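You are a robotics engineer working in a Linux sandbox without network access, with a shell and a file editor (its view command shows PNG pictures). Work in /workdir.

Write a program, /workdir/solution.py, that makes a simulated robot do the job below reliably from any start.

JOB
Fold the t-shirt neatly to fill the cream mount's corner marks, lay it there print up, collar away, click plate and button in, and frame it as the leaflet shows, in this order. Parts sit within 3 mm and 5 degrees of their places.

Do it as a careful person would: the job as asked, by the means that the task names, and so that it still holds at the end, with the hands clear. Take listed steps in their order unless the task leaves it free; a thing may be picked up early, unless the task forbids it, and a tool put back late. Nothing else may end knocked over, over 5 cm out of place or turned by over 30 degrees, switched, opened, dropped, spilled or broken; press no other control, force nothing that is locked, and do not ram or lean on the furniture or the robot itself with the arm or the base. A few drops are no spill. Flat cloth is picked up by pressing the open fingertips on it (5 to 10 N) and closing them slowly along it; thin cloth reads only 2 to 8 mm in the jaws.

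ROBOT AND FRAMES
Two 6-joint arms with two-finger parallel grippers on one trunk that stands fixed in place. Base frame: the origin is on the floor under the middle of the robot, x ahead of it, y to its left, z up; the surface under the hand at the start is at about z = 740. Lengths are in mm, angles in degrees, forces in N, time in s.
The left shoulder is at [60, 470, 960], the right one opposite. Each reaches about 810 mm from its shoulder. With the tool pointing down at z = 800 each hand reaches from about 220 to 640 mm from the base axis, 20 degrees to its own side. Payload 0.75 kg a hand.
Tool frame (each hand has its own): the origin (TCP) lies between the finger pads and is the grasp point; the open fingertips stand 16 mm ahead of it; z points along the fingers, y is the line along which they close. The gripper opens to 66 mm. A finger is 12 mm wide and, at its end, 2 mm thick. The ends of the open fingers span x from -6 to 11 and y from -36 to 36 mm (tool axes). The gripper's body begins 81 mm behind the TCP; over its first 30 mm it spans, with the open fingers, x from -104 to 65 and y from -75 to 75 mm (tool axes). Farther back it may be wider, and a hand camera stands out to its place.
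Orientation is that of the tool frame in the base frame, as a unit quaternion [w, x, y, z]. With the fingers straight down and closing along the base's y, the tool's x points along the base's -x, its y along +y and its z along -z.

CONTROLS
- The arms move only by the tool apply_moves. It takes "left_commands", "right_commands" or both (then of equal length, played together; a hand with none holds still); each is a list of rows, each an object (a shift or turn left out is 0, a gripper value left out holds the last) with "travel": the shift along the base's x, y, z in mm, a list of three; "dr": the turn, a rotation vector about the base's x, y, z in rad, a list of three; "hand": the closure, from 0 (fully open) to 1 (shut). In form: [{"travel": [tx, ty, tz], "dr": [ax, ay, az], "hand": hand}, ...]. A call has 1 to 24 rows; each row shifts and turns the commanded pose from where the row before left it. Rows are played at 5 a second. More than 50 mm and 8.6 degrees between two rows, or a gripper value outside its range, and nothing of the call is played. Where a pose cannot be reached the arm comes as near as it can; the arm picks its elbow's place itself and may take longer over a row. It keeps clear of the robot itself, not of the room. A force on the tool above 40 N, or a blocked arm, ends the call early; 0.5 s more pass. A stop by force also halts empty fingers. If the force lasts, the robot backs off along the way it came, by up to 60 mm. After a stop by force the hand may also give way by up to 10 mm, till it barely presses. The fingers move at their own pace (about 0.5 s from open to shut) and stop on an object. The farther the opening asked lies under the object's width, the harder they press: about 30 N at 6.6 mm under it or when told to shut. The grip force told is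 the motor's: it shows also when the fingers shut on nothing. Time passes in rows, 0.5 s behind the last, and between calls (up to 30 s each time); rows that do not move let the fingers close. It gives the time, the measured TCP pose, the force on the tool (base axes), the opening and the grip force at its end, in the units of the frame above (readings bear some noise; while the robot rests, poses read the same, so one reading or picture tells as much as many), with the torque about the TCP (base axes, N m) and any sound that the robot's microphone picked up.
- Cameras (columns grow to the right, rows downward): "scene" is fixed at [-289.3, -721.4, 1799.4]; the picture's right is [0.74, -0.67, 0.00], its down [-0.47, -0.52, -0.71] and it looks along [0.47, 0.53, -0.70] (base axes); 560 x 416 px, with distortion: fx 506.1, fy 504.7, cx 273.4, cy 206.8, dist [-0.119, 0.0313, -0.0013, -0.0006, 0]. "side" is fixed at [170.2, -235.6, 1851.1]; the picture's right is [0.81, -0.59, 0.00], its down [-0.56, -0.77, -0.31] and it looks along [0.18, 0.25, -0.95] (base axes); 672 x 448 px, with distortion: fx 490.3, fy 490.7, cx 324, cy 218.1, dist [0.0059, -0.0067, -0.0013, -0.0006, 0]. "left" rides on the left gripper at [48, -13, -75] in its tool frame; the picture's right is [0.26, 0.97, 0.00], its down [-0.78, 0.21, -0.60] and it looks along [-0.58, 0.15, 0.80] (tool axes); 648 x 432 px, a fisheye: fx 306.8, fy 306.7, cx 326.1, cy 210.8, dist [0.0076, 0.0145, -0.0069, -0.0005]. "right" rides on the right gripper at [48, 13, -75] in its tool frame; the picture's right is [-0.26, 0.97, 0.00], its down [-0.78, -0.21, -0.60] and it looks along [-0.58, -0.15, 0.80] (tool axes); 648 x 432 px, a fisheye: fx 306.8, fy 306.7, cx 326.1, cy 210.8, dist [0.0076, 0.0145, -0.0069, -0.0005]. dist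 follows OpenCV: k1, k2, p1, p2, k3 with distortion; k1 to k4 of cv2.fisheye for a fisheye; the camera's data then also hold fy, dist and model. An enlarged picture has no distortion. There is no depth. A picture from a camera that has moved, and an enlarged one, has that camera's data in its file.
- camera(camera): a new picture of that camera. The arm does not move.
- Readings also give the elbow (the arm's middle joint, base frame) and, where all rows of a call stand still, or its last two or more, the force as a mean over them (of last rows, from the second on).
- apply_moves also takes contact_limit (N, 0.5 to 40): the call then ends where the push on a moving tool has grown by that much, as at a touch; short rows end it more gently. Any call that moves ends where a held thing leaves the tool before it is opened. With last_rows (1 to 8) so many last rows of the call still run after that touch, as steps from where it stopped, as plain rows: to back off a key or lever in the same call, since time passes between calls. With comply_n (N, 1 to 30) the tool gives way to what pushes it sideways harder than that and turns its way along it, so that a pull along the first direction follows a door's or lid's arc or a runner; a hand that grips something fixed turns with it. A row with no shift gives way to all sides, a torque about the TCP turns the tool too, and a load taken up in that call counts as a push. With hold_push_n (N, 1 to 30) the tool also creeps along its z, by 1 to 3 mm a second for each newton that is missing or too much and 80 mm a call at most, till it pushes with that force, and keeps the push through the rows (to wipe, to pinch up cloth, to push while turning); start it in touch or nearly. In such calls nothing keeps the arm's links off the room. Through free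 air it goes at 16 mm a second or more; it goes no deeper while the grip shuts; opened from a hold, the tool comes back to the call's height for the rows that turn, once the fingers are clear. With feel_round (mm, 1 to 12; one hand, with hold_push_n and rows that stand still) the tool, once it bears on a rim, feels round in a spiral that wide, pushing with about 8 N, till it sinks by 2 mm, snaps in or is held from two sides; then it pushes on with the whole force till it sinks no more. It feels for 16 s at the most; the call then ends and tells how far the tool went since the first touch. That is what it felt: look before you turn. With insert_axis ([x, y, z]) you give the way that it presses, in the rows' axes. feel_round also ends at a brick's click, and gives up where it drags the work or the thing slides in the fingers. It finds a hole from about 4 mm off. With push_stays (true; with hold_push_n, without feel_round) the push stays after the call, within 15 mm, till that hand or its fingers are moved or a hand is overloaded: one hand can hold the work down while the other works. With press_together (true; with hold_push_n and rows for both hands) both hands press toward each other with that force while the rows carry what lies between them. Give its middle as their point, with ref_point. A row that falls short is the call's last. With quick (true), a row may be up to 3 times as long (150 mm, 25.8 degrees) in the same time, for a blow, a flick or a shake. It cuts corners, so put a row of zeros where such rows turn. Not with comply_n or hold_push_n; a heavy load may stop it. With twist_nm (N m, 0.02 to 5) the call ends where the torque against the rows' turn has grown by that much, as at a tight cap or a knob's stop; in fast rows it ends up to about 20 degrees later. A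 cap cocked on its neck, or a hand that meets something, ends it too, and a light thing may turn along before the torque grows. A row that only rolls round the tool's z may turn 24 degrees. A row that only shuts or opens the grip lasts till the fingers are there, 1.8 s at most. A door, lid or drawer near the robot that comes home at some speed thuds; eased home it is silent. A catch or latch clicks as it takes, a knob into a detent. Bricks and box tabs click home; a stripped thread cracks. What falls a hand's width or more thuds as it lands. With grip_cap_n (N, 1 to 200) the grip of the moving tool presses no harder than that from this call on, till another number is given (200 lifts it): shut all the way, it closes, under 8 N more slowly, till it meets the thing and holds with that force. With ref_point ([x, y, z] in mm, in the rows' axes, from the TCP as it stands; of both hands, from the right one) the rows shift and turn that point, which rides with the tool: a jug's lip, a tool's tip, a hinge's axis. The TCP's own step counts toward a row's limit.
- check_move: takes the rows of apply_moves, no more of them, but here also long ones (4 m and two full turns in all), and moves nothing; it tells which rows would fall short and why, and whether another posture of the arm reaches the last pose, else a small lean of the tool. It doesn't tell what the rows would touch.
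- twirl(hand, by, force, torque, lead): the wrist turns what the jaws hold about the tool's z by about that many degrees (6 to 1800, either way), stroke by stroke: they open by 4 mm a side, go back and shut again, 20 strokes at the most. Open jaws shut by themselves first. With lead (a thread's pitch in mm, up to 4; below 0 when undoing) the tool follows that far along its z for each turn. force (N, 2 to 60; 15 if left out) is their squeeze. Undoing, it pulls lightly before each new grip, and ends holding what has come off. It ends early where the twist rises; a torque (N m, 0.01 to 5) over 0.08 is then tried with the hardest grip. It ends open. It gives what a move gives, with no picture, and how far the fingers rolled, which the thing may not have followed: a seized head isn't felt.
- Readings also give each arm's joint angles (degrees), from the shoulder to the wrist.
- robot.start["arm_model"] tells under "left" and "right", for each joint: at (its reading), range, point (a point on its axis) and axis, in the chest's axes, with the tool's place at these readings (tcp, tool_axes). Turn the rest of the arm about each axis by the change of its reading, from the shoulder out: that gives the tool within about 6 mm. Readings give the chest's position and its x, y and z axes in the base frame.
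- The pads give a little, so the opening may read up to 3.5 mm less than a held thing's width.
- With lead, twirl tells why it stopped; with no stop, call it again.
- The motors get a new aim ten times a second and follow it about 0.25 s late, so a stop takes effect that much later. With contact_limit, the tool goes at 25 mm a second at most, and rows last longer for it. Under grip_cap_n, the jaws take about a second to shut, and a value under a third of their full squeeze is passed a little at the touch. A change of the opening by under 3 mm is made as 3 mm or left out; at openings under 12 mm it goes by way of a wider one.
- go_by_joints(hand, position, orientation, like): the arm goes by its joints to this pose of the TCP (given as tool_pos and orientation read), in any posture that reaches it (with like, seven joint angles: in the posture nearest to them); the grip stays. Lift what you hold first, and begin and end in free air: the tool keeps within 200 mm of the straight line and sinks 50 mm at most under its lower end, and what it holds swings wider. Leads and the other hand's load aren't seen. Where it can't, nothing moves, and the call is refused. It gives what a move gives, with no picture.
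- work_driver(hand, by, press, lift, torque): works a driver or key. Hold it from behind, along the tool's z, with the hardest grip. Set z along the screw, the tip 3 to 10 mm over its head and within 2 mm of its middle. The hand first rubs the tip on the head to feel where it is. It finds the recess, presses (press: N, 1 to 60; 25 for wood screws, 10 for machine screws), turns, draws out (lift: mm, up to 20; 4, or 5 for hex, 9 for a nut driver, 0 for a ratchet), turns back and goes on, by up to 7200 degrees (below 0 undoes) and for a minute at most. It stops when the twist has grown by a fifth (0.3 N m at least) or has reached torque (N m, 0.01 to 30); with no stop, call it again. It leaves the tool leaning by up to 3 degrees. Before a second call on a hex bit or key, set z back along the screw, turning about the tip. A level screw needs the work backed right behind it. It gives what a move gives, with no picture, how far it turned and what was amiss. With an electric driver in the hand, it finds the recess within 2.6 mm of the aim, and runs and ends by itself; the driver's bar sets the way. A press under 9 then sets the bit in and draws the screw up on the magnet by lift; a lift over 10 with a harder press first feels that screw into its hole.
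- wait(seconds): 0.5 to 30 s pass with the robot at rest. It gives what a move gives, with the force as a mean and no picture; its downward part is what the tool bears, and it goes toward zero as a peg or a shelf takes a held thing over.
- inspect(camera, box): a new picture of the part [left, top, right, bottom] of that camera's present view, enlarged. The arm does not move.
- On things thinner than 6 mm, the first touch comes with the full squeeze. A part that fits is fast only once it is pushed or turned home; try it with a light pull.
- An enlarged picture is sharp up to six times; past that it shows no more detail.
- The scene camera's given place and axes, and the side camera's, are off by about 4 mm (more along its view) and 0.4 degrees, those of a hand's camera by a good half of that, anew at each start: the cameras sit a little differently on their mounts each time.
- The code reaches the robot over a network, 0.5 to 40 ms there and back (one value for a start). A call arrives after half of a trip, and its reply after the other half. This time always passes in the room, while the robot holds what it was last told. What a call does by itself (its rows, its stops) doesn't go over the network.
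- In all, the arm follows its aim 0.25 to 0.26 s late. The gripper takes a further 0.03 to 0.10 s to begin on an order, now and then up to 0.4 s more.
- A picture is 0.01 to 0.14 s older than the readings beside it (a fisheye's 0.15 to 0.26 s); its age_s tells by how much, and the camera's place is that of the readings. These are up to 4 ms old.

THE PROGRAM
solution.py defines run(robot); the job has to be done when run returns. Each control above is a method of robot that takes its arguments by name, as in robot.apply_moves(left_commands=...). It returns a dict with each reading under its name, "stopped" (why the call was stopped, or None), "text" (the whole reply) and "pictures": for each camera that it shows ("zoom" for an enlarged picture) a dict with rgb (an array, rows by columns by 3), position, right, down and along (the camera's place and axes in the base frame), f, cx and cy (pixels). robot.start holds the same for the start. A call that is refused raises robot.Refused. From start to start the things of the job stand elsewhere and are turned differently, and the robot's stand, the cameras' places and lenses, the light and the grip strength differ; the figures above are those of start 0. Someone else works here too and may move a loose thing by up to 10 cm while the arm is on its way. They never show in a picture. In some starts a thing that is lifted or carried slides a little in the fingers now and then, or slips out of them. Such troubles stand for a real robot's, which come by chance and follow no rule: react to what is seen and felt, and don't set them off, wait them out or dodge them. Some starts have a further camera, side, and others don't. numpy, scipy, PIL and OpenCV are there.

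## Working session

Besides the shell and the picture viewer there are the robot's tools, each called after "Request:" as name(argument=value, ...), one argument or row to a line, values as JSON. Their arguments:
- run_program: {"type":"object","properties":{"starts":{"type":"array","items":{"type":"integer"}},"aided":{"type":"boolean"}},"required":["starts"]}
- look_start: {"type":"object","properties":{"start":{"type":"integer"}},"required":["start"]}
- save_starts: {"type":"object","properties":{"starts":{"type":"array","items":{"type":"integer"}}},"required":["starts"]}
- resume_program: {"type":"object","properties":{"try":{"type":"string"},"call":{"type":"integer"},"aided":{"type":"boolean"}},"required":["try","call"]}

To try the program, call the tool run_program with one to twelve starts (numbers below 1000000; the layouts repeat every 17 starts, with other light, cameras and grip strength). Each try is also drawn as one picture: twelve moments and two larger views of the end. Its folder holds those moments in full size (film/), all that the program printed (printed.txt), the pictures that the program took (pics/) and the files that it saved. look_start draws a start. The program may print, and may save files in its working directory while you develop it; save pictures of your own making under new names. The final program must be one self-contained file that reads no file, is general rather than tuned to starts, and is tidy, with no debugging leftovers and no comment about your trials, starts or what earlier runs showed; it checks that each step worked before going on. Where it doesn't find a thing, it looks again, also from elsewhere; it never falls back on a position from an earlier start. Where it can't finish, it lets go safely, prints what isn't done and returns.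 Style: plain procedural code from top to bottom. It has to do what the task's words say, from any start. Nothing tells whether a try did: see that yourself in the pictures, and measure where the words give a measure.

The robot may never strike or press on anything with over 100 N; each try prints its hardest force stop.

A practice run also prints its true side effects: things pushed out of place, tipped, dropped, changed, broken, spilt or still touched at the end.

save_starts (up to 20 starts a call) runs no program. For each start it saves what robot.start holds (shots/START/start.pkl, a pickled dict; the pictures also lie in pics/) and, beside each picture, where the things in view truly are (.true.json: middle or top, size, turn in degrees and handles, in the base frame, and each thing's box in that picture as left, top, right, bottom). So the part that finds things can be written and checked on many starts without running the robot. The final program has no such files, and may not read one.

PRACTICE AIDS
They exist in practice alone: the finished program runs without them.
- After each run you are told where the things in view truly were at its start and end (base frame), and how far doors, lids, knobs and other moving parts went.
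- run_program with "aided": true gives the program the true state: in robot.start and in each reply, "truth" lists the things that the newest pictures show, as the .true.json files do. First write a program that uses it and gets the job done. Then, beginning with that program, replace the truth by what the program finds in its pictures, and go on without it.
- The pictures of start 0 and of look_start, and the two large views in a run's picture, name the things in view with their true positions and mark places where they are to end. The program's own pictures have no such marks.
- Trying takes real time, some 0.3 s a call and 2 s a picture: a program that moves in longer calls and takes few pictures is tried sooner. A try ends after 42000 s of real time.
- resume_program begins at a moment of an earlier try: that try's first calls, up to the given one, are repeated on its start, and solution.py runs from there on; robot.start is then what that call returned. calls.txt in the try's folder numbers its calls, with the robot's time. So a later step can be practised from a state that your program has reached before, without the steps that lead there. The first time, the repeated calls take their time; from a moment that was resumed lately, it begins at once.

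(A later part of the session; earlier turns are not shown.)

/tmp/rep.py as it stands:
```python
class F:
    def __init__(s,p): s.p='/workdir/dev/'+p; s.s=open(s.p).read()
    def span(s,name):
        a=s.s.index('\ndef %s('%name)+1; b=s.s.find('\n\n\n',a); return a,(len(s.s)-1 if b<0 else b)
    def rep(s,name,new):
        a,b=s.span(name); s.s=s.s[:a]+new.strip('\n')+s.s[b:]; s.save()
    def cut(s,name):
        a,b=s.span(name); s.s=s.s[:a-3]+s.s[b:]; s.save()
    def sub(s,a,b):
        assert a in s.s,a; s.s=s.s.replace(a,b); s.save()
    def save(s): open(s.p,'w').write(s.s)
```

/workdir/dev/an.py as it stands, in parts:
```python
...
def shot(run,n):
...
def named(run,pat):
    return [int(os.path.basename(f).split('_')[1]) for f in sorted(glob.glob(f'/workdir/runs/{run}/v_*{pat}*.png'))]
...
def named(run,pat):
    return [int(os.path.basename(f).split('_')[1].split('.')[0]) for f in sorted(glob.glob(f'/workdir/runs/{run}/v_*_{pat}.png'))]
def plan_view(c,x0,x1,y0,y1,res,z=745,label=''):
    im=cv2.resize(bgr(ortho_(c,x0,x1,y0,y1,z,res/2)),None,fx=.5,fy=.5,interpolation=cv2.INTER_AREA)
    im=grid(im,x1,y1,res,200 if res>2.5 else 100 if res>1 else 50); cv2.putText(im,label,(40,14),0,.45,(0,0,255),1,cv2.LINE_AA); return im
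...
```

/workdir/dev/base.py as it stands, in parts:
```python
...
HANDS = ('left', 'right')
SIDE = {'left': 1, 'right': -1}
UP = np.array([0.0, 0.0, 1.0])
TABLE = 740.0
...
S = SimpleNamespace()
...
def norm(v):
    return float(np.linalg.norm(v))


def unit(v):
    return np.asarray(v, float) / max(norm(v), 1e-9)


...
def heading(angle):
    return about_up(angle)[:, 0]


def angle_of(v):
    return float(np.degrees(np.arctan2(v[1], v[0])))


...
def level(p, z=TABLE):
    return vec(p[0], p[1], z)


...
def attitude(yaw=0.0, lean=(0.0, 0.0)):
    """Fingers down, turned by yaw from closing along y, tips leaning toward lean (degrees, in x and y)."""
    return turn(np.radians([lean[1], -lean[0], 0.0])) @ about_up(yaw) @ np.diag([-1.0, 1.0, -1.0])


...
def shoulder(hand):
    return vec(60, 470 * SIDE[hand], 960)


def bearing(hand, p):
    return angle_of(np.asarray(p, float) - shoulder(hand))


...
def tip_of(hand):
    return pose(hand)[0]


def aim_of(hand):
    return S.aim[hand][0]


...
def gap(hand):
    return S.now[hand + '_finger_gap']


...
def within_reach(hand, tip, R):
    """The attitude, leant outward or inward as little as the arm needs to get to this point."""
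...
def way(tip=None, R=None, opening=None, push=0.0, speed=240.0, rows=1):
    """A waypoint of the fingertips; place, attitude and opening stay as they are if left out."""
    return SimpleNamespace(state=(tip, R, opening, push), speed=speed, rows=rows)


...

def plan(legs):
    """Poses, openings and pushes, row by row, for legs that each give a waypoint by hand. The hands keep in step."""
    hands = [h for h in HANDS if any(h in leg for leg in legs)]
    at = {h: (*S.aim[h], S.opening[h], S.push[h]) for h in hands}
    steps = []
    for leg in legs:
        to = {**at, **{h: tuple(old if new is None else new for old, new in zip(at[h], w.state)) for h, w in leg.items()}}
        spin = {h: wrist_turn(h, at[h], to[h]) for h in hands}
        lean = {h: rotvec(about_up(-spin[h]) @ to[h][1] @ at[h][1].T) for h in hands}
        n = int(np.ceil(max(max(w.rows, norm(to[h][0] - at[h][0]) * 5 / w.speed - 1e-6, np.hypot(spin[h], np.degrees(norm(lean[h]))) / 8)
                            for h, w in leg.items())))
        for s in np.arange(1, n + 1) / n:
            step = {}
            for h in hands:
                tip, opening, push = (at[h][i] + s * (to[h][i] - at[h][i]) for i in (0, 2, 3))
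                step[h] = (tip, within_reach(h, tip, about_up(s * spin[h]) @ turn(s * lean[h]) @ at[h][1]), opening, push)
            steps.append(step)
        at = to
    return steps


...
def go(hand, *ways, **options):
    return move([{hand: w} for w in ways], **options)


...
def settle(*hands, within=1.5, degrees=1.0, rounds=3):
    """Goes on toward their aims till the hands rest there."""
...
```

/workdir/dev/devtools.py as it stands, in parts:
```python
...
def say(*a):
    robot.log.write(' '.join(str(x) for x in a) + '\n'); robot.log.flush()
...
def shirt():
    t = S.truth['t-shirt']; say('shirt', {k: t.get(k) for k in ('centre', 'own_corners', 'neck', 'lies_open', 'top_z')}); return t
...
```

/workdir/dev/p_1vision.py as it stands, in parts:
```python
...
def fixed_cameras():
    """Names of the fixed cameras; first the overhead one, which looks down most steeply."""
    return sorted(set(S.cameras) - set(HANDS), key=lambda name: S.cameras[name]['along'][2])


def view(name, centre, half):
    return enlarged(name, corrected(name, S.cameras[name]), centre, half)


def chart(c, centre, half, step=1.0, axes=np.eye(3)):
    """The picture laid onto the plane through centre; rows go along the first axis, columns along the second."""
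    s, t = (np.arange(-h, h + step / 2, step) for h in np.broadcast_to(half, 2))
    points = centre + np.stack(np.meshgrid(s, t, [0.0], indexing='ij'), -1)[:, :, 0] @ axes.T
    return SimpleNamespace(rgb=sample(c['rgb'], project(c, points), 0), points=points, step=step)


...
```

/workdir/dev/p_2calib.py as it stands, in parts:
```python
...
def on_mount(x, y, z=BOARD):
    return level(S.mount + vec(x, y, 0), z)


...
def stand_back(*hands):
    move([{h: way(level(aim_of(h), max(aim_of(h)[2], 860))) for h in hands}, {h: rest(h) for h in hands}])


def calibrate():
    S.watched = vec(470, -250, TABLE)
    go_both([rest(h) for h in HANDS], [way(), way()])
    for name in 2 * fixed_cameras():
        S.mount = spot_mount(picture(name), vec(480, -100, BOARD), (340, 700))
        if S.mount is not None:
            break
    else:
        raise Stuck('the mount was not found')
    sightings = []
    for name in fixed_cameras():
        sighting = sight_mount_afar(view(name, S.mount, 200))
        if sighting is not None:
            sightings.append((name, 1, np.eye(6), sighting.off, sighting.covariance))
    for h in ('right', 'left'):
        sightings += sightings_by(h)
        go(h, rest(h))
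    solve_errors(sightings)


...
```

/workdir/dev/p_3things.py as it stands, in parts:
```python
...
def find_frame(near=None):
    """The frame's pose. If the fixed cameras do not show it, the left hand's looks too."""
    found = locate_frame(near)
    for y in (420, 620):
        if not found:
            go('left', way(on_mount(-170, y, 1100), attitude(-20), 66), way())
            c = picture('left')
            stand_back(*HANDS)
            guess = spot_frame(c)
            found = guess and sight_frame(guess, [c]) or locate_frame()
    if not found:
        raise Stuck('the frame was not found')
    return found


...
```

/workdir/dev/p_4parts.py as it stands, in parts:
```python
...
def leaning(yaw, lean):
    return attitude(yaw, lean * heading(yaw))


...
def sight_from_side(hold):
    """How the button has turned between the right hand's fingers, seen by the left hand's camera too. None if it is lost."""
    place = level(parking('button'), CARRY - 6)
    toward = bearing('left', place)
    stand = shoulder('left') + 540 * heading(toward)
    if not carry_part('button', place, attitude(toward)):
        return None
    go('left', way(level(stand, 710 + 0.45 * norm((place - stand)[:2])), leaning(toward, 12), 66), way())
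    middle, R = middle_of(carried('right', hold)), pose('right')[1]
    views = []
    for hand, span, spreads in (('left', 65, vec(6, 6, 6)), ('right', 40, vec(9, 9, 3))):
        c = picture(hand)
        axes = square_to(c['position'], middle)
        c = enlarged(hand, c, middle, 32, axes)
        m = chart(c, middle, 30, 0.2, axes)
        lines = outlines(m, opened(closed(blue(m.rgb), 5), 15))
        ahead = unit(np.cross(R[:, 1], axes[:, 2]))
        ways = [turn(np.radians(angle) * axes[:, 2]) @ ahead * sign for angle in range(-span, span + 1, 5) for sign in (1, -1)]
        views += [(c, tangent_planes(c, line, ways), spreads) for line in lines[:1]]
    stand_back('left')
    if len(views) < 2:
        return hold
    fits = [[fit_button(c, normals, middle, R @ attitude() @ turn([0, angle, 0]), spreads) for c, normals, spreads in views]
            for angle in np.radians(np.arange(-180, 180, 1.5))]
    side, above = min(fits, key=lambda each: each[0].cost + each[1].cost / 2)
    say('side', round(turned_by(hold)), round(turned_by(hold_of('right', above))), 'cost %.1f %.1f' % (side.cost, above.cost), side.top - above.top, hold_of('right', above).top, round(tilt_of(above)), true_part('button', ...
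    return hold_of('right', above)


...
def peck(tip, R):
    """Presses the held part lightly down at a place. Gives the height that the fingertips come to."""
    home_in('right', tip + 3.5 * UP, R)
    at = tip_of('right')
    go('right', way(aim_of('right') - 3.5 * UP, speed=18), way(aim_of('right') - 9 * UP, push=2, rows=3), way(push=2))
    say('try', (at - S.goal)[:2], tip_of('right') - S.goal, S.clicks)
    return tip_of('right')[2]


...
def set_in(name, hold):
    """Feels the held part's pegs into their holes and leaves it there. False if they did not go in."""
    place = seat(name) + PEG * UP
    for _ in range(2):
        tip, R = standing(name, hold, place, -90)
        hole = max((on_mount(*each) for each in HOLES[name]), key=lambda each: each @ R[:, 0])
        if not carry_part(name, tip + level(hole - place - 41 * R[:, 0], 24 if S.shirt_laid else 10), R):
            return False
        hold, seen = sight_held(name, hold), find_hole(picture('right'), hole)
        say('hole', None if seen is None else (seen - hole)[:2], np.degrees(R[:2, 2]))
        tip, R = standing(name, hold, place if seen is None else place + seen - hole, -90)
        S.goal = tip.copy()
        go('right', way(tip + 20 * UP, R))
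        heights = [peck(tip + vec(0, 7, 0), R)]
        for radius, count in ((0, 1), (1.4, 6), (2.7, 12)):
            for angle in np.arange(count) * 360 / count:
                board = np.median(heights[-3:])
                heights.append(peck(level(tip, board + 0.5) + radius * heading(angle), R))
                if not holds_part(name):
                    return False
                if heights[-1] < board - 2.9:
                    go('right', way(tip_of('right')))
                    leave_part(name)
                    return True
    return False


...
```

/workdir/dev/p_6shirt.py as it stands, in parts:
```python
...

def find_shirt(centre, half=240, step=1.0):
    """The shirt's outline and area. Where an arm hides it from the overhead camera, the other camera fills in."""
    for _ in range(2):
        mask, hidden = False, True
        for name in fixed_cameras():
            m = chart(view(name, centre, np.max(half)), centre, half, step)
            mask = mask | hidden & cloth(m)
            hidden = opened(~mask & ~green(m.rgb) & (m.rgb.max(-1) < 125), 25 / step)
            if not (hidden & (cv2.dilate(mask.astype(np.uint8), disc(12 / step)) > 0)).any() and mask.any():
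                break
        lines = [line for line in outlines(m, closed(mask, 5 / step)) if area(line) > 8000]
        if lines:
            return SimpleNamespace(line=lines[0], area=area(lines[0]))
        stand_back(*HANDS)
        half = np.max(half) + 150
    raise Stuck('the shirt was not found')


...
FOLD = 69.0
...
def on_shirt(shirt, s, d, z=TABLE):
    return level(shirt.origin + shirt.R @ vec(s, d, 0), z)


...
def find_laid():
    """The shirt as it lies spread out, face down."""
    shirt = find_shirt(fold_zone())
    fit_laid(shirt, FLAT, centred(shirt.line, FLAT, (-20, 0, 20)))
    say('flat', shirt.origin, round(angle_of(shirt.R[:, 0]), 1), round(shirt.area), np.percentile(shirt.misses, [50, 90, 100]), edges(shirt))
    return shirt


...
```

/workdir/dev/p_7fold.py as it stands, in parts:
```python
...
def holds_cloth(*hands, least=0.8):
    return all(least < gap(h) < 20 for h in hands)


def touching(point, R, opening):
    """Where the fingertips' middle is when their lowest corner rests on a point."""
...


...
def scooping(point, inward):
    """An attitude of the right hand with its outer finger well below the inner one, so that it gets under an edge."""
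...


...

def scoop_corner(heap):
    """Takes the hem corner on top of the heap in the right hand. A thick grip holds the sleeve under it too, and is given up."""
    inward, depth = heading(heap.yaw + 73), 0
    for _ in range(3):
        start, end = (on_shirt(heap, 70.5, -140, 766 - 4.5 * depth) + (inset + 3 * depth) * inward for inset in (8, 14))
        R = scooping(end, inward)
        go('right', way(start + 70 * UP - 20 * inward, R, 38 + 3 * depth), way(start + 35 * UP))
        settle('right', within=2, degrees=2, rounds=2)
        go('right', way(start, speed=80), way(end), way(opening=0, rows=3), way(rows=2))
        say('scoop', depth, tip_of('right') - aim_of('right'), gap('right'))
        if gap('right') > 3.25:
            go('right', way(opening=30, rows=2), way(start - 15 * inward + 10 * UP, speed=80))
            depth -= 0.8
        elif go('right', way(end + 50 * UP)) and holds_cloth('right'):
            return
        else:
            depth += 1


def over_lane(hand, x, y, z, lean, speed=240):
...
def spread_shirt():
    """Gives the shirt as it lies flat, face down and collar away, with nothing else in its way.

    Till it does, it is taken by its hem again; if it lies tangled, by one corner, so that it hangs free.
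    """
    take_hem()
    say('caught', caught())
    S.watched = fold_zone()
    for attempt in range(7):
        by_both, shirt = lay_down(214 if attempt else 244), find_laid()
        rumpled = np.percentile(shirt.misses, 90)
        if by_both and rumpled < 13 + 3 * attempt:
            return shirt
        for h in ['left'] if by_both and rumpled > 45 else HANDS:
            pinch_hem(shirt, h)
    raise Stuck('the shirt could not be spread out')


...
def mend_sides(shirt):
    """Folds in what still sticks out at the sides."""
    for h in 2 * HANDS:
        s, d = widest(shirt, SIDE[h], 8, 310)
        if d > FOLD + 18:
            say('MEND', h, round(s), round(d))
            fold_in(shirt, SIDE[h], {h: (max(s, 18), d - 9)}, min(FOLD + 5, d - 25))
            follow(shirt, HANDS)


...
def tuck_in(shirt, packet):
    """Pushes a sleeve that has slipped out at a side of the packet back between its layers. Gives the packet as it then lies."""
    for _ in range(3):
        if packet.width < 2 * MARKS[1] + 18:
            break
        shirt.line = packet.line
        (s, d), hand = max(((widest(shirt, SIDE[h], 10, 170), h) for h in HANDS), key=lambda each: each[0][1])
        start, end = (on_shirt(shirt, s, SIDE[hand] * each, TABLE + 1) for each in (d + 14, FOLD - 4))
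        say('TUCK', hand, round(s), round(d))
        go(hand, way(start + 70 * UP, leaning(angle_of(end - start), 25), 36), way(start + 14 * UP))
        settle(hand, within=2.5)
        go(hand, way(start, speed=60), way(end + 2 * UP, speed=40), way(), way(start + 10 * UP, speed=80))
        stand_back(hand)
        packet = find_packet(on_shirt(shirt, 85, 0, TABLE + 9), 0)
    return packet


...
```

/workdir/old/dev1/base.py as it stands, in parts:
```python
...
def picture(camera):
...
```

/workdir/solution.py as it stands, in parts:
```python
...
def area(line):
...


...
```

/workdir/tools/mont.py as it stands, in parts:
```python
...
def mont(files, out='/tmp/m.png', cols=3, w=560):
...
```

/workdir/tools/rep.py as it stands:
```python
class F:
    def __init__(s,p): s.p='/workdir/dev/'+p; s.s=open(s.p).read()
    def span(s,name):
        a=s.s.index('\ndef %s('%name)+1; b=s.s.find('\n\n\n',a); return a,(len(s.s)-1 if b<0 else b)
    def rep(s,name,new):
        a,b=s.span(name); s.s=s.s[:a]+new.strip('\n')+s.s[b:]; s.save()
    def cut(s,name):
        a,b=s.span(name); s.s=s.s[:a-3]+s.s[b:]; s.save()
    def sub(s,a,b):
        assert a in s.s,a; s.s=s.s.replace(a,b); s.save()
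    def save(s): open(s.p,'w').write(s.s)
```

View /tmp/m.png

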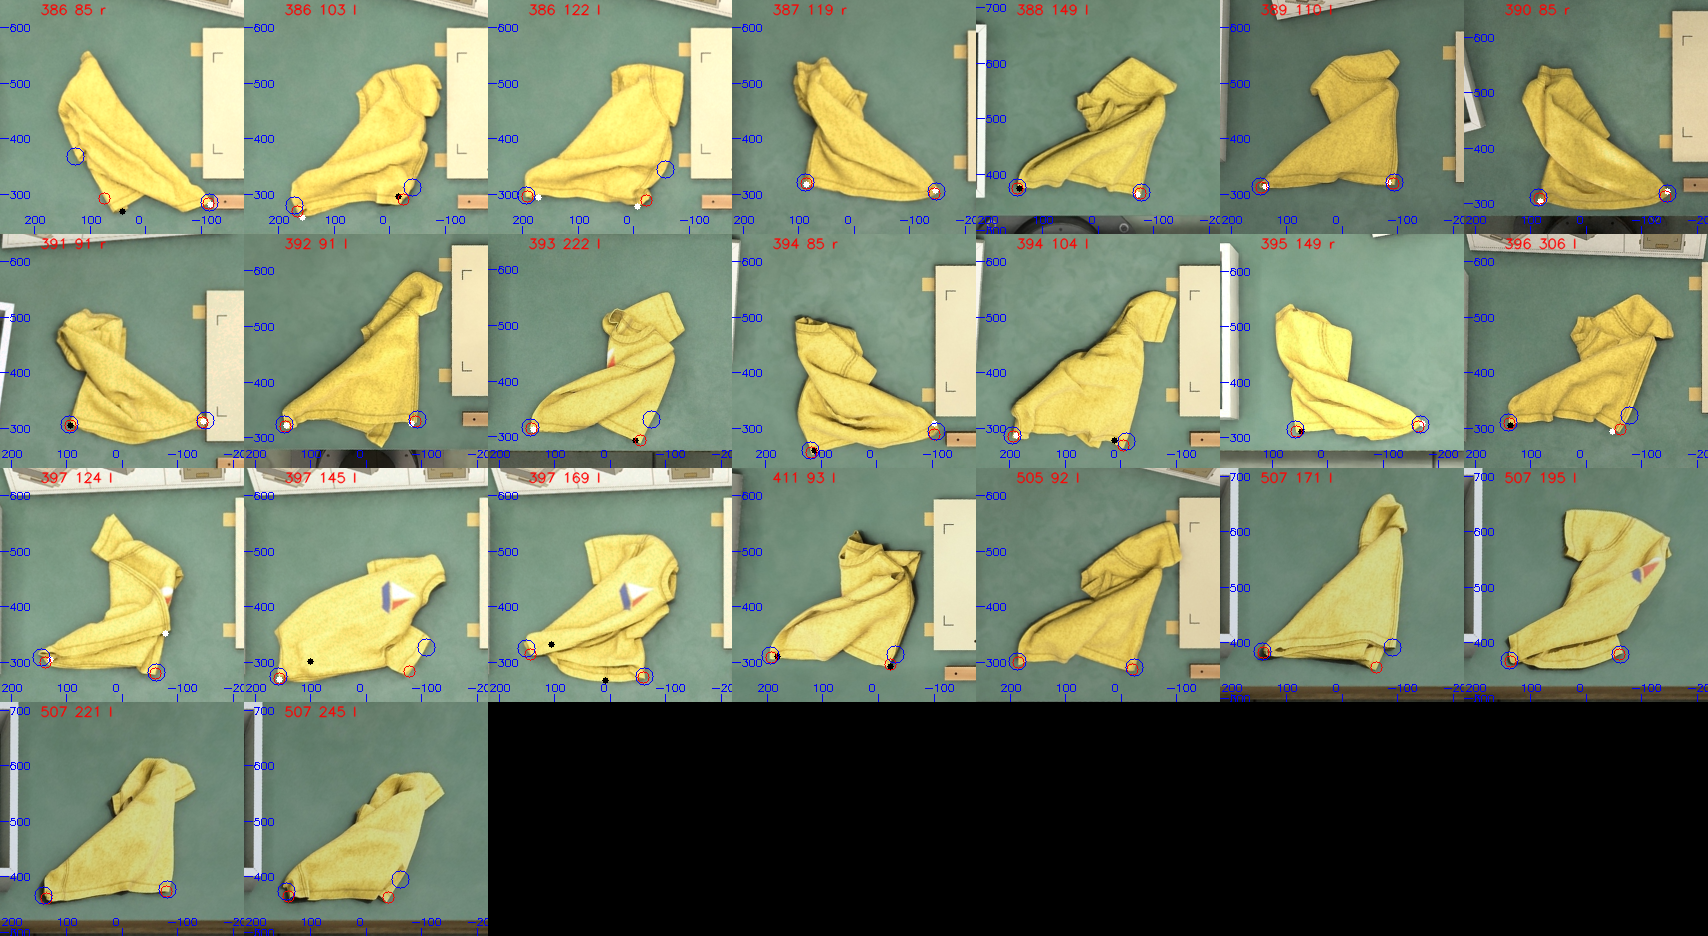

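```bash
cd /workdir; sed -n '/^flat/,/^laid/p' runs/072_start510/log.txt | grep -vE "^#[0-9]+ (inspect|camera|wait)|CLOSE" | cut -c1-200 | head -64; cat > /tmp/a.py <<'EOF'
exec(open('/workdir/dev/an.py').read())
run='072_start510'
ims=[]
for n in named(run,'findlaid')+named(run,'follow')+named(run,'findpacket')[:4]:
    c=shot(run,n); ims.append(plan_view(c,S.edge-50,S.edge+350,S.lane-190,S.lane+190,1.1,745,str(n)))
mont(ims,cols=5,w=ims[0].shape[1])
EOF
python3 /tmp/a.py
```

```text
flat [261.6   0.  745. ] 3.6 87614 [ 2.7  7.5 18.8] [[125, 125, 125, 142, 127], [130, 131, 131, 178, 110]]
#91 apply_moves {'left_commands': 22, 'right_commands': 22} real 17.9/889 t=146.4 | l [488, 144, 754] e[-2.7, 1.1, -1.1] F[2, -2, 3] g24.3 | r [291, 116, 756] e[-1.6, -0.8, -1.7] F[0, -1, 4] g24.5
#92 apply_moves {'left_commands': 1} real 19.6/908 t=147.4 | l [492, 143, 755] e[1.3, -0.5, -0.4] F[-4, 2, 2] g24.3
#93 apply_moves {'right_commands': 1} real 13.9/922 t=148.1 | r [294, 118, 759] e[1.7, 0.6, 0.9] F[-6, -22, 2] g24.5
#94 apply_moves {'left_commands': 10, 'right_commands': 10} real 81.3/1004 t=150.7 | l [488, 142, 741] e[-3.0, -1.0, 0.5] F[-8, 4, 13] g5.3 | r [294, 118, 746] e[2.0, 0.7, 2.5] F[2, 8, 11] g4.0
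pinch [('left', array([490.9, 143.1, 741. ]), array([-3. , -1. ,  0.5]), 13, 5.3), ('right', array([292.4, 117.1, 743.7]), array([2. , 0.7, 2.5]), 11, 4.0)]
#95 apply_moves {'left_commands': 2, 'right_commands': 2} real 61.8/1065 t=152.2 | l [491, 137, 754] e[2.1, 5.1, -3.2] F[-1, 1, -5] g4.6 | r [294, 107, 757] e[-1.2, -1.1, -4.8] F[6, 22, -6] g2.5
#96 apply_moves {'left_commands': 8, 'right_commands': 8} real 89.0/1154 t=154.4 | l [497, 39, 757] e[-1.6, -0.1, -1.5] F[17, -15, -4] g4.6 | r [292, 43, 758] e[1.3, 0.2, 0.5] F[4, 15, -6] g2.5
crease left -2.6 
#99 apply_moves {'left_commands': 4, 'right_commands': 4} real 61.7/1261 t=157.0 | l [500, 35, 792] e[3.4, -0.8, 4.4] F[18, -16, -3] g21.7 | r [282, 33, 787] e[-1.0, 0.2, 0.0] F[5, 13, -6] g22.4
#100 apply_moves {'left_commands': 24, 'right_commands': 24} real 29.2/1290 t=162.6 | l [67, 910, 947] e[-2.9, -0.1, -2.9] F[0, -10, -3] g21.7 | r [170, -639, 1043] e[-0.4, 0.6, 3.1] F[-2, 6, -6] g22.
edges [258.7  -2.5 745. ] 4.4 [[66, 67, 68, 69, 68], [122, 128, 131, 179, 114]]
#102 apply_moves {'left_commands': 24, 'right_commands': 24} real 7.3/1299 t=165.7 | l [152, 527, 904] e[-140.0, 641.8, 146.0] F[1, 4, 3] g21.7 | r [308, -437, 954] e[-199.9, -293.7, 198.6] F[-7, -2, 
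#103 apply_moves {'left_commands': 16, 'right_commands': 16} real 2.0/1301 t=166.5 | l [151, 526, 903] e[-140.4, 641.0, 145.5] F[0, 5, 4] g21.7 | r [320, -424, 952] e[-188.2, -280.9, 196.7] F[-7, -1, 
#104 apply_moves {'left_commands': 16, 'right_commands': 16} real 2.0/1303 t=167.2 | l [151, 526, 903] e[-140.4, 640.9, 145.4] F[1, 5, 4] g21.7 | r [328, -414, 949] e[-179.7, -271.0, 193.5] F[-8, -3, 
#105 apply_moves {'left_commands': 16, 'right_commands': 16} real 2.0/1305 t=168.0 | l [151, 526, 903] e[-140.5, 640.9, 145.2] F[1, 4, 3] g21.7 | r [336, -402, 944] e[-172.5, -258.7, 188.8] F[-7, -2, 
#106 apply_moves {'left_commands': 16, 'right_commands': 16} real 3.0/1308 t=168.8 | l [151, 526, 903] e[-140.6, 640.8, 145.1] F[1, 4, 4] g21.7 | r [344, -391, 939] e[-164.0, -247.8, 183.7] F[-7, -4, 
#107 apply_moves {'left_commands': 16, 'right_commands': 16} real 2.0/1310 t=169.6 | l [151, 526, 903] e[-140.7, 640.7, 145.0] F[1, 4, 2] g21.7 | r [352, -380, 934] e[-156.1, -236.4, 178.9] F[-7, -4, 
#108 apply_moves {'left_commands': 16, 'right_commands': 16} real 2.0/1312 t=170.3 | l [151, 526, 903] e[-140.4, 640.7, 144.8] F[1, 5, 3] g21.7 | r [360, -369, 929] e[-148.6, -225.0, 174.4] F[-8, -4, 
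#109 apply_moves {'left_commands': 16, 'right_commands': 16} real 2.7/1315 t=171.1 | l [151, 526, 903] e[-140.5, 640.6, 144.7] F[0, 4, 2] g21.7 | r [367, -357, 924] e[-141.3, -213.9, 169.2] F[-7, -3, 
#110 apply_moves {'left_commands': 16, 'right_commands': 16} real 3.6/1319 t=172.4 | l [150, 525, 903] e[-141.5, 640.1, 144.5] F[-3, 0, 0] g24.5 | r [374, -346, 920] e[-133.8, -202.5, 164.9] F[-7, -3,
#111 apply_moves {'left_commands': 16, 'right_commands': 16} real 2.1/1321 t=173.2 | l [150, 525, 903] e[-141.5, 640.1, 144.5] F[-2, 1, 1] g24.5 | r [383, -335, 915] e[-125.4, -191.4, 160.5] F[-8, -4,
#112 apply_moves {'left_commands': 16, 'right_commands': 16} real 2.2/1323 t=173.9 | l [150, 525, 903] e[-141.5, 640.1, 144.5] F[-3, 0, 1] g24.5 | r [390, -323, 911] e[-118.0, -179.2, 155.7] F[-8, -4,
#113 apply_moves {'left_commands': 16, 'right_commands': 16} real 2.8/1326 t=174.7 | l [150, 525, 903] e[-141.5, 640.1, 144.5] F[-4, 1, 0] g24.5 | r [397, -312, 906] e[-110.9, -168.1, 151.1] F[-8, -4,
#114 apply_moves {'left_commands': 15, 'right_commands': 15} real 2.8/1329 t=175.4 | l [150, 525, 903] e[-141.5, 640.0, 144.5] F[-3, 0, 1] g24.5 | r [406, -299, 901] e[-102.2, -155.7, 145.9] F[-9, -4,
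#115 apply_moves {'left_commands': 15, 'right_commands': 15} real 2.4/1331 t=176.2 | l [150, 525, 902] e[-141.5, 640.0, 144.4] F[-3, 1, 0] g24.5 | r [414, -288, 895] e[-94.1, -144.2, 140.4] F[-8, -5, 
#116 apply_moves {'left_commands': 15, 'right_commands': 15} real 2.5/1334 t=177.0 | l [150, 525, 902] e[-141.5, 640.0, 144.4] F[-4, 0, 1] g24.5 | r [421, -277, 888] e[-86.8, -133.0, 133.5] F[-9, -5, 
#117 apply_moves {'left_commands': 14, 'right_commands': 14} real 3.8/1337 t=177.7 | l [150, 525, 902] e[-141.5, 640.0, 144.4] F[-2, 1, 0] g24.5 | r [427, -266, 880] e[-80.9, -122.8, 125.3] F[-9, -5, 
#118 apply_moves {'left_commands': 14, 'right_commands': 14} real 2.6/1340 t=178.5 | l [150, 525, 902] e[-141.5, 640.0, 144.4] F[-3, 0, 1] g24.5 | r [434, -258, 871] e[-74.6, -114.3, 116.4] F[-10, -6,
#119 apply_moves {'left_commands': 14, 'right_commands': 14} real 3.9/1344 t=179.2 | l [150, 525, 902] e[-141.5, 640.0, 144.4] F[-3, 1, -1] g24.5 | r [439, -251, 863] e[-69.0, -107.6, 108.2] F[-10, -6
#120 apply_moves {'left_commands': 23, 'right_commands': 23} real 2.5/1346 t=180.0 | l [150, 525, 902] e[-141.5, 640.0, 158.4] F[-4, 1, 0] g24.5 | r [444, -244, 855] e[-63.7, -100.2, 114.2] F[-10, -6,
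#121 apply_moves {'left_commands': 22, 'right_commands': 22} real 3.7/1350 t=180.8 | l [150, 525, 902] e[-141.5, 640.0, 158.3] F[-3, 1, 1] g24.5 | r [448, -236, 848] e[-59.9, -92.1, 106.5] F[-10, -6, 
#122 apply_moves {'left_commands': 21, 'right_commands': 21} real 3.8/1354 t=181.6 | l [150, 525, 902] e[-141.5, 640.0, 158.3] F[-3, 1, 1] g24.5 | r [454, -230, 840] e[-54.4, -86.3, 99.1] F[-9, -7, 0]
#123 apply_moves {'left_commands': 20, 'right_commands': 20} real 2.3/1356 t=182.3 | l [150, 525, 902] e[-141.5, 639.9, 158.3] F[-2, 1, 1] g24.5 | r [456, -224, 833] e[-51.7, -80.1, 91.5] F[-10, -7, 1
#124 apply_moves {'left_commands': 19, 'right_commands': 19} real 6.0/1362 t=183.6 | l [151, 525, 902] e[-141.1, 639.6, 158.5] F[3, -2, 2] g17.7 | r [461, -219, 826] e[-47.6, -75.2, 85.4] F[-10, -7, 2
#125 apply_moves {'left_commands': 18, 'right_commands': 18} real 4.0/1366 t=184.9 | l [150, 525, 902] e[-141.2, 639.6, 158.4] F[2, 2, 1] g11.6 | r [464, -212, 820] e[-44.0, -68.1, 79.2] F[-9, -7, 2] 
#126 apply_moves {'left_commands': 17, 'right_commands': 17} real 3.7/1370 t=186.2 | l [150, 525, 902] e[-141.5, 639.6, 158.0] F[-3, 1, 0] g5.1 | r [467, -208, 814] e[-40.8, -64.4, 72.6] F[-10, -7, 2]
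#127 apply_moves {'left_commands': 16, 'right_commands': 16} real 4.2/1374 t=186.9 | l [151, 524, 902] e[-140.6, 638.7, 158.1] F[0, 4, 2] g0.0 | r [470, -203, 808] e[-37.9, -59.3, 67.3] F[-10, -7, 1] 
#128 apply_moves {'left_commands': 15, 'right_commands': 15} real 4.6/1379 t=187.8 | l [153, 521, 902] e[-139.0, 635.6, 158.5] F[2, 5, 3] g0.0 | r [473, -199, 804] e[-35.6, -55.2, 62.7] F[-11, -8, 2] 
#129 apply_moves {'left_commands': 14, 'right_commands': 14} real 2.6/1381 t=188.5 | l [153, 521, 902] e[-139.0, 635.6, 158.4] F[1, 4, 3] g0.0 | r [475, -196, 799] e[-32.8, -52.0, 57.8] F[-11, -8, 1] 
pinch [('right', array([ 508.2, -143.5,  741. ]), array([-32.8, -52. ,  57.8]), 1, 0.0), ('left', array([ 291.6, -114.7,  744. ]), array([-139. ,  635.6,  158.4]), 3, 0.0)]
#130 apply_moves {'left_commands': 24, 'right_commands': 24} real 3.8/1385 t=189.4 | l [152, 521, 902] e[0.7, -10.1, -16.1] F[1, 4, 3] g0.0 | r [479, -192, 795] e[3.9, -6.0, -20.2] F[-10, -8, 3] g0.0 
#131 apply_moves {'left_commands': 24, 'right_commands': 24} real 2.8/1388 t=190.2 | l [152, 521, 902] e[0.6, -10.1, -16.2] F[1, 4, 2] g0.0 | r [480, -188, 791] e[5.1, -2.4, -24.2] F[-12, -8, 2] g0.0 
#132 apply_moves {'left_commands': 24, 'right_commands': 24} real 3.4/1392 t=191.0 | l [152, 521, 902] e[0.5, -10.2, -16.3] F[0, 4, 3] g0.0 | r [481, -183, 786] e[6.4, 2.4, -29.3] F[-12, -9, 2] g0.0 [
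#133 apply_moves {'left_commands': 23, 'right_commands': 23} real 5.5/1397 t=191.7 | l [152, 521, 902] e[0.5, -10.2, -16.4] F[1, 4, 3] g0.0 | r [482, -182, 782] e[7.6, 3.7, -33.0] F[-11, -9, 2] g0.0 [
#134 apply_moves {'left_commands': 21, 'right_commands': 21} real 3.6/1401 t=192.5 | l [153, 521, 902] e[0.7, -10.0, -16.5] F[0, 3, 3] g0.0 | r [484, -178, 778] e[9.1, 7.3, -36.7] F[-10, -8, 3] g0.0 [
#135 apply_moves {'left_commands': 20, 'right_commands': 20} real 3.1/1404 t=193.4 | l [153, 521, 902] e[0.8, -10.0, -16.5] F[0, 4, 4] g0.0 | r [484, -175, 776] e[9.7, 10.6, -39.0] F[-11, -8, 1] g0.0 
#136 apply_moves {'left_commands': 18, 'right_commands': 18} real 2.6/1407 t=194.2 | l [153, 521, 902] e[0.8, -10.0, -16.5] F[0, 4, 3] g0.0 | r [485, -174, 774] e[10.0, 11.3, -40.9] F[-10, -8, 2] g0.0
#137 apply_moves {'left_commands': 16, 'right_commands': 16} real 4.2/1411 t=194.9 | l [153, 521, 902] e[0.8, -10.0, -16.6] F[1, 3, 4] g0.0 | r [486, -172, 773] e[11.9, 13.8, -41.4] F[-12, -9, 3] g0.0
#138 apply_moves {'left_commands': 15, 'right_commands': 15} real 2.8/1414 t=195.9 | l [153, 521, 902] e[0.8, -10.0, -16.6] F[1, 4, 3] g0.0 | r [485, -169, 775] e[10.7, 16.0, -40.1] F[-10, -8, 3] g0.0
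#139 apply_moves {'left_commands': 13, 'right_commands': 13} real 2.4/1416 t=196.7 | l [153, 521, 902] e[0.8, -10.0, -16.6] F[0, 4, 3] g0.0 | r [485, -169, 775] e[10.5, 16.3, -40.0] F[-7, -4, 0] g0.0 
#140 apply_moves {'left_commands': 12, 'right_commands': 12} real 2.2/1418 t=197.4 | l [153, 521, 902] e[0.8, -10.0, -16.6] F[0, 2, 2] g0.0 | r [484, -169, 775] e[9.8, 16.1, -40.0] F[1, 1, -2] g0.0 ["
#141 apply_moves {'left_commands': 11, 'right_commands': 11} real 4.7/1423 t=198.2 | l [153, 521, 902] e[0.8, -10.0, -16.6] F[0, 3, 3] g0.0 | r [484, -170, 775] e[9.0, 15.6, -39.7] F[8, 6, -4] g0.0 ["
#142 apply_moves {'left_commands': 11, 'right_commands': 11} real 2.5/1425 t=199.0 | l [153, 521, 902] e[0.8, -10.0, -16.7] F[1, 3, 2] g0.0 | r [483, -171, 777] e[8.0, 14.9, -37.4] F[12, 8, -6] g0.0 [
#143 apply_moves {'left_commands': 9, 'right_commands': 9} real 5.4/1431 t=201.0 | l [160, 492, 903] e[8.6, -39.4, -15.0] F[14, 4, 3] g0.0 | r [475, -182, 809] e[0.7, 3.4, -5.5] F[11, 8, -4] g0.0 ["le
#144 apply_moves {'left_commands': 1, 'right_commands': 1} real 4.0/1435 t=201.8 | l [160, 491, 903] e[8.6, -39.7, -15.2] F[14, 5, 4] g0.0 | r [475, -185, 816] e[0.8, 0.4, 0.8] F[12, 9, -4] g0.0 ["lef
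#145 apply_moves {'left_commands': 17, 'right_commands': 17} real 6.7/1442 t=203.1 | l [161, 491, 904] e[-130.5, 601.6, 145.8] F[12, 1, 3] g2.1 | r [478, -183, 814] e[-29.6, -43.5, 59.2] F[-11, -8, 1]
#146 apply_moves {'left_commands': 16, 'right_commands': 16} real 2.6/1444 t=203.9 | l [160, 481, 901] e[-131.3, 591.5, 142.9] F[1, 5, 6] g1.7 | r [479, -181, 813] e[-28.6, -41.3, 57.6] F[-12, -8, 2] 
#147 apply_moves {'left_commands': 15, 'right_commands': 15} real 3.9/1448 t=205.2 | l [160, 480, 900] e[-131.5, 591.1, 142.4] F[6, 0, 6] g5.3 | r [481, -179, 810] e[-26.6, -39.0, 55.0] F[-10, -8, 2] 
#148 apply_moves {'left_commands': 15, 'right_commands': 15} real 6.4/1455 t=206.5 | l [160, 480, 900] e[-131.6, 591.1, 142.3] F[7, 0, 4] g5.3 | r [482, -176, 808] e[-26.4, -36.4, 53.4] F[-12, -8, 1] 
#149 apply_moves {'left_commands': 15, 'right_commands': 15} real 3.9/1459 t=207.8 | l [160, 480, 900] e[-131.8, 591.2, 142.3] F[-3, 0, 5] g8.4 | r [484, -174, 807] e[-24.0, -34.7, 52.0] F[-12, -9, 1]
#150 apply_moves {'left_commands': 15, 'right_commands': 15} real 4.3/1463 t=208.6 | l [160, 480, 900] e[-131.8, 591.2, 142.2] F[-3, 1, 4] g8.4 | r [486, -173, 806] e[-21.9, -33.2, 50.9] F[-9, -7, 1] 
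#151 apply_moves {'left_commands': 15, 'right_commands': 15} real 3.9/1467 t=209.8 | l [160, 480, 900] e[-131.8, 591.0, 142.3] F[5, 2, 5] g11.0 | r [487, -171, 804] e[-20.5, -31.2, 49.2] F[-8, -7, 1] 
#152 apply_moves {'left_commands': 14, 'right_commands': 14} real 2.4/1469 t=210.6 | l [160, 480, 900] e[-131.8, 591.0, 142.3] F[5, 2, 4] g11.0 | r [488, -170, 802] e[-19.8, -30.1, 46.6] F[-12, -9, 1]
```

View /tmp/m.png

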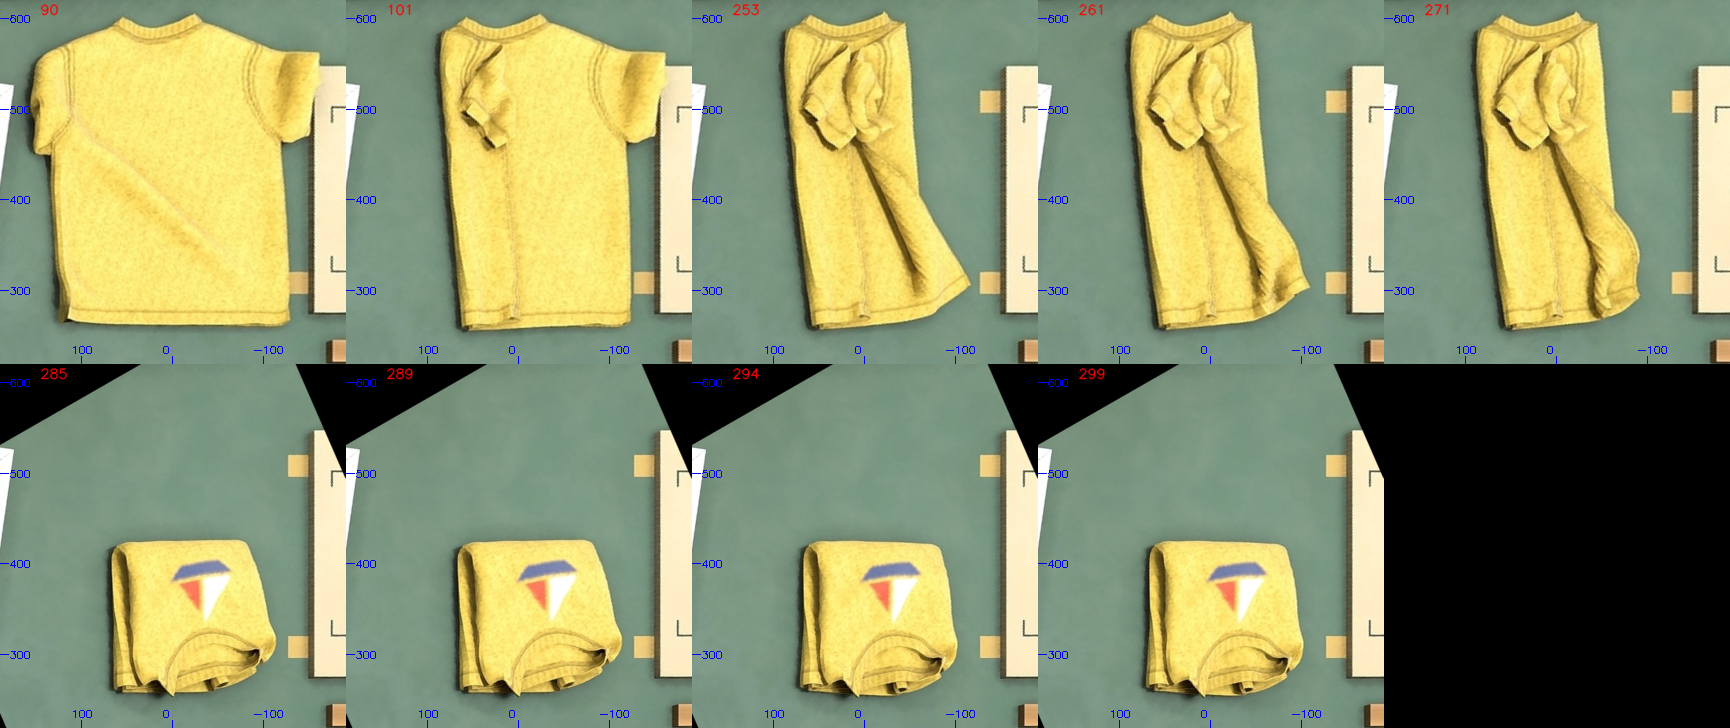

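```bash
cd /workdir; for d in runs/072_*; do echo "$d $(grep -c 'out of reach' $d/log.txt) unreach $(grep -c UNREACH $d/log.txt) stops $(grep -c ' STOP ' $d/log.txt) left-tool $(grep -c 'left the tool' $d/log.txt)"; done; grep -h 'STOP' runs/072_*/log.txt | cut -c1-260; grep -h UNREACH runs/072_*/log.txt | cut -c1-150 | head -20; grep -h '^#103 ' runs/072_start510/log.txt | cut -c200-700; grep -h '^sits' runs/072_*/log.txt | awk 'NR%1==0' | tail -30 | grep -E '\[ *-?[0-4]\.'
```

```text
runs/072_start500 0 unreach 0 stops 0 left-tool 0
runs/072_start501 0 unreach 0 stops 1 left-tool 0
runs/072_start502 0 unreach 0 stops 0 left-tool 0
runs/072_start503 0 unreach 0 stops 0 left-tool 0
runs/072_start504 0 unreach 0 stops 0 left-tool 0
runs/072_start505 0 unreach 0 stops 0 left-tool 0
runs/072_start506 0 unreach 0 stops 0 left-tool 0
runs/072_start507 0 unreach 2 stops 2 left-tool 2
runs/072_start508 0 unreach 0 stops 1 left-tool 1
runs/072_start509 0 unreach 0 stops 0 left-tool 0
runs/072_start510 152 unreach 0 stops 2 left-tool 0
runs/072_start511 0 unreach 0 stops 0 left-tool 0
#281 apply_moves {'left_commands': 1, 'contact_limit': 8} real 20.8/5917 t=505.3 | l [367, -3, 754] e[0.4, 1.3, 4.1] F[1, -3, -3] g1.3 ["stopped in row 1 (left hand): the force on the tool changed by as much as was asked; the commanded pose now lies on the row
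#164 apply_moves {'left_commands': 24, 'right_commands': 24} real 106.6/1299 t=229.6 | l [471, 64, 899] e[124.4, -57.6, 146.7] F[-1, 2, -1] g2.2 | r [507, -69, 915] e[160.3, 53.2, 163.3] F[-3, -3, -1] g0.0 ['stopped in row 7 (right hand): the held thing left t
#223 apply_moves {'left_commands': 10} real 70.6/4604 t=391.4 | l [378, 123, 743] e[-0.5, -2.2, 1.6] F[3, -4, 1] g6.2 ['stopped in row 7 (left hand): the held thing left the tool; the commanded pose is now the measured one'] STOP stopped in row 7 (left hand): 
#281 apply_moves {'right_commands': 15} real 6.3/3751 t=411.9 | r [448, -162, 830] e[-5.9, 239.9, -1.9] F[-3, -3, -1] g0.0 ['stopped in row 6 (right hand): the held thing left the tool; the commanded pose is now the measured one'] STOP stopped in row 6 (right 
#287 apply_moves {'right_commands': 14} real 4.3/4139 t=377.7 | r [319, -120, 746] e[3.0, 4.2, -5.0] F[4, 4, -1] g35.3 ['stopped in row 5 (right hand): the force on the tool passed its limit at 40 N (the readings are from after the stop); the commanded pose is
#297 apply_moves {'right_commands': 12} real 3.8/4214 t=402.4 | r [331, -107, 746] e[2.7, 3.8, -4.8] F[3, 3, 0] g35.3 ['stopped in row 6 (right hand): the force on the tool passed its limit at 40 N (the readings are from after the stop); the commanded pose is 
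UNREACHABLE left 5 [517.2 113.9 755.5] [-35.7  41.7  93.9 -34.3  10.7  42.1   8.9]
UNREACHABLE left 0 [511.9 140.1 754. ] [-33.3  39.6  97.6 -37.9  11.9  47.6   9.5]
 -3] g22.4 ["left hand out of reach, approached as far as the arm can: row 1 (row 1: the arm would meet the robot's body; short by 40.0 mm and 3.0 degrees)"]
sits [ 1.2 -0.4 40. ] 0.2 -0.1
sits [-0.   0.5 39.6] 0.1 0.0
sits [ 1.7  0.1 39.7] 0.1 0.2
sits [ 0.1  1.7 43.1] 1.3 0.2
sits [-2.1 -1.3 41.8] 1.1 0.2
sits [ 1.3  0.8 39.4] 0.1 0.1
sits [ 0.4  1.5 40.4] 0.2 0.0
sits [ 1.  -0.  39.4] 0.2 0.0
sits [ 0.8  1.2 39.9] 0.1 0.2
sits [ 0.6  1.1 39.5] 0.1 0.1
```

```bash
cd /workdir; cat > /tmp/e.py <<'EOF'
exec(open('/workdir/tools/rep.py').read())
f=F('base.py')
f.sub('''def plan(legs):''','''def round_foot(hand, tip):
    """The point, pushed out of the circle that the arm's own foot takes up."""
    outward = level(tip - shoulder(hand), 0)
    return tip + max(190 - norm(outward), 0) * unit(outward)


def plan(legs):''')
f.sub('''                step[h] = (tip, within_reach(''','''                tip = round_foot(h, tip)
                step[h] = (tip, within_reach(''')

f=F('p_2calib.py')
f.sub('''def calibrate():''','''def look_over(hand, place, yaw):
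    """A picture by a hand's camera from high over a place. The hands then stand back."""
    go(hand, way(level(place, 1100), attitude(yaw), 66), way())
    c = picture(hand)
    stand_back(*HANDS)
    return c


def calibrate():''')

f=F('p_3things.py')
f.sub('''            go('left', way(on_mount(-170, y, 1100), attitude(-20), 66), way())
            c = picture('left')
            stand_back(*HANDS)
''','''            c = look_over('left', on_mount(-170, y), -20)
''')

f=F('p_6shirt.py')
f.sub('''def find_shirt(centre''','''def pictures_of(centre, half):
    """Pictures of a place, each taken when it is asked for. If there is one fixed camera only, a hand's comes after it."""
    for name in fixed_cameras():
        yield view(name, centre, half)
    if len(fixed_cameras()) == 1:
        hand = 'left' if centre[1] > S.mount[1] + 120 else 'right'
        outward = bearing(hand, centre)
        yield look_over(hand, centre - 200 * heading(outward), outward)


def find_shirt(centre''')
f.sub('''        for name in fixed_cameras():
            m = chart(view(name, centre, np.max(half)), centre, half, step)
''','''        for c in pictures_of(centre, np.max(half)):
            m = chart(c, centre, half, step)
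''')
f.sub("the other camera fills in","another camera fills in")

f=F('p_7fold.py')
f.rep('scoop_corner','''
def scoop_corner(heap):
    """Takes the hem corner on top of the heap in the right hand.

    A thick grip holds the sleeve under it too, a thin one hardly anything; both are given up.
    """
    inward, depth = heading(heap.yaw + 73), 0
    for _ in range(4):
        start, end = (on_shirt(heap, 70.5, -140, 766 - 4.5 * depth) + (inset + 3 * depth) * inward for inset in (8, 14))
        R = scooping(end, inward)
        go('right', way(start + 70 * UP - 20 * inward, R, 38 + 3 * depth), way(start + 35 * UP))
        settle('right', within=2, degrees=2, rounds=2)
        go('right', way(start, speed=80), way(end), way(opening=0, rows=3), way(rows=2))
        say('scoop', depth, tip_of('right') - aim_of('right'), gap('right'))
        if 1.5 < gap('right') < 3.25 and go('right', way(end + 50 * UP)) and holds_cloth('right'):
            return
        depth += -0.8 if gap('right') > 3.25 else 1 - gap('right') / 3
        go('right', way(opening=30, rows=2), way(aim_of('right') - 21 * inward + 10 * UP, speed=80))
''')
f.sub("""    for attempt in range(7):
        by_both""","""    for attempt in range(9):
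        by_both""")
f.sub("rumpled < 13 + 3 * attempt:","rumpled < min(13 + 3 * attempt, 28):")
f.sub("for h in ['left'] if by_both and rumpled > 45 else HANDS:","for h in [HANDS[attempt // 2 % 2]] if by_both and rumpled > 45 else HANDS:")
f.sub("min(FOLD + 5, d - 25))","np.interp(d, (115, 140), (FOLD - 8, FOLD + 5)))")
f.sub("""        start, end = (on_shirt(shirt, s, SIDE[hand] * each, TABLE + 1) for each in (d + 14, FOLD - 4))
""","""        R = leaning(angle_of(-SIDE[hand] * shirt.R[:, 1]), 25)
        start, end = (touching(on_shirt(shirt, s, SIDE[hand] * each, TABLE + 2.5), R, 36) for each in (d + 14, FOLD - 4))
""")
f.sub("leaning(angle_of(end - start), 25), 36)","R, 36)")
EOF
python3 /tmp/e.py; sed -n '/^def scoop_corner/,/^def over_lane/p' dev/p_7fold.py | tail -8; grep -n "def holds_cloth" -A2 dev/p_7fold.py
```

```text
        say('scoop', depth, tip_of('right') - aim_of('right'), gap('right'))
        if 1.5 < gap('right') < 3.25 and go('right', way(end + 50 * UP)) and holds_cloth('right'):
            return
        depth += -0.8 if gap('right') > 3.25 else 1 - gap('right') / 3
        go('right', way(opening=30, rows=2), way(aim_of('right') - 21 * inward + 10 * UP, speed=80))


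def over_lane(hand, x, y, z, lean, speed=240):
20:def holds_cloth(*hands, least=0.8):
21-    return all(least < gap(h) < 20 for h in hands)
22-
```

```bash
cd /workdir; cat > /tmp/e.py <<'EOF'
exec(open('/workdir/tools/rep.py').read())
f=F('p_4parts.py')
f.sub("    at = tip_of('right')\n","    say('at', (tip_of('right') - S.goal)[:2])\n")
f.sub("say('try', (at - S.goal)[:2], ","say('try', ")
f.sub("        S.goal = tip.copy()\n","        say('goal', setattr(S, 'goal', tip.copy()))\n")
f.sub("side, above = min(fits, key=lambda each: each[0].cost + each[1].cost / 2)","above = min(fits, key=lambda each: each[0].cost + each[1].cost / 2)[1]")
f.sub("'cost %.1f %.1f' % (side.cost, above.cost), side.top - above.top, ","")
f=F('p_6shirt.py')
f.sub("SimpleNamespace(line=lines[0], area=area(lines[0]))","SimpleNamespace(line=lines[0])")
f.sub("shirt.area","area(shirt.line)")
EOF
python3 /tmp/e.py
cat > tools/t <<'EOF'
#!/usr/bin/env python3
# builds the tidy solution.py
import ast,glob,re,sys,builtins
src=''.join(open(f).read() for f in ['/workdir/dev/base.py']+sorted(glob.glob('/workdir/dev/p_*.py')))
src=''.join(l for l in src.splitlines(True) if not re.match(r'\s*say\(',l))
tree=ast.parse(src)
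open(sys.argv[1] if len(sys.argv)>1 else '/workdir/solution.py','w').write(src)
loads=[n.id for n in ast.walk(tree) if isinstance(n,ast.Name) and isinstance(n.ctx,ast.Load)]
top=set()
for n in tree.body:
    if isinstance(n,(ast.FunctionDef,ast.ClassDef)): names=[n.name]
    elif isinstance(n,ast.Assign): names=[x.id for t in n.targets for x in ast.walk(t) if isinstance(x,ast.Name)]
    elif isinstance(n,(ast.Import,ast.ImportFrom)): names=[a.asname or a.name for a in n.names]
    else: names=[]
    for x in names:
        if x in top: print('twice',x)
        top.add(x)
        if x not in loads and x!='run': print('unused',x)
for n in tree.body:
    if isinstance(n,ast.FunctionDef):
        st={x.id for x in ast.walk(n) if isinstance(x,ast.Name) and isinstance(x.ctx,ast.Store)}|{x.arg for x in ast.walk(n) if isinstance(x,ast.arg)}|{x.name for x in ast.walk(n) if isinstance(x,(ast.FunctionDef,ast.ExceptHandler)) and x is not n}
        ld={x.id for x in ast.walk(n) if isinstance(x,ast.Name) and isinstance(x.ctx,ast.Load)}
        for x in st-ld-{'_','robot'}: print('unused local',n.name,x)
        for x in ld-st-top-set(dir(builtins)): print('UNDEFINED',n.name,x)
        for x in (st&top)-{'robot'}: print('shadows',n.name,x)
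print(len(src.splitlines()),'lines; longest',max(map(len,src.splitlines())))
EOF
chmod +x tools/t; tools/t; grep -nE "open\(|pickle|truth|start_no|say|keep\(" solution.py; grep -n "print(" solution.py; awk 'length>130' solution.py | wc -l
```

```text
unused force
shadows mount_lines along
shadows sight_fingers dark
unused local well_held name
1997 lines; longest 145
1597:def shows_print():
1949:    if not shows_print():
1994:        print('Done.')
1996:        print('Not done: %s (%s).' % (', '.join(to_do), trouble))
25
```

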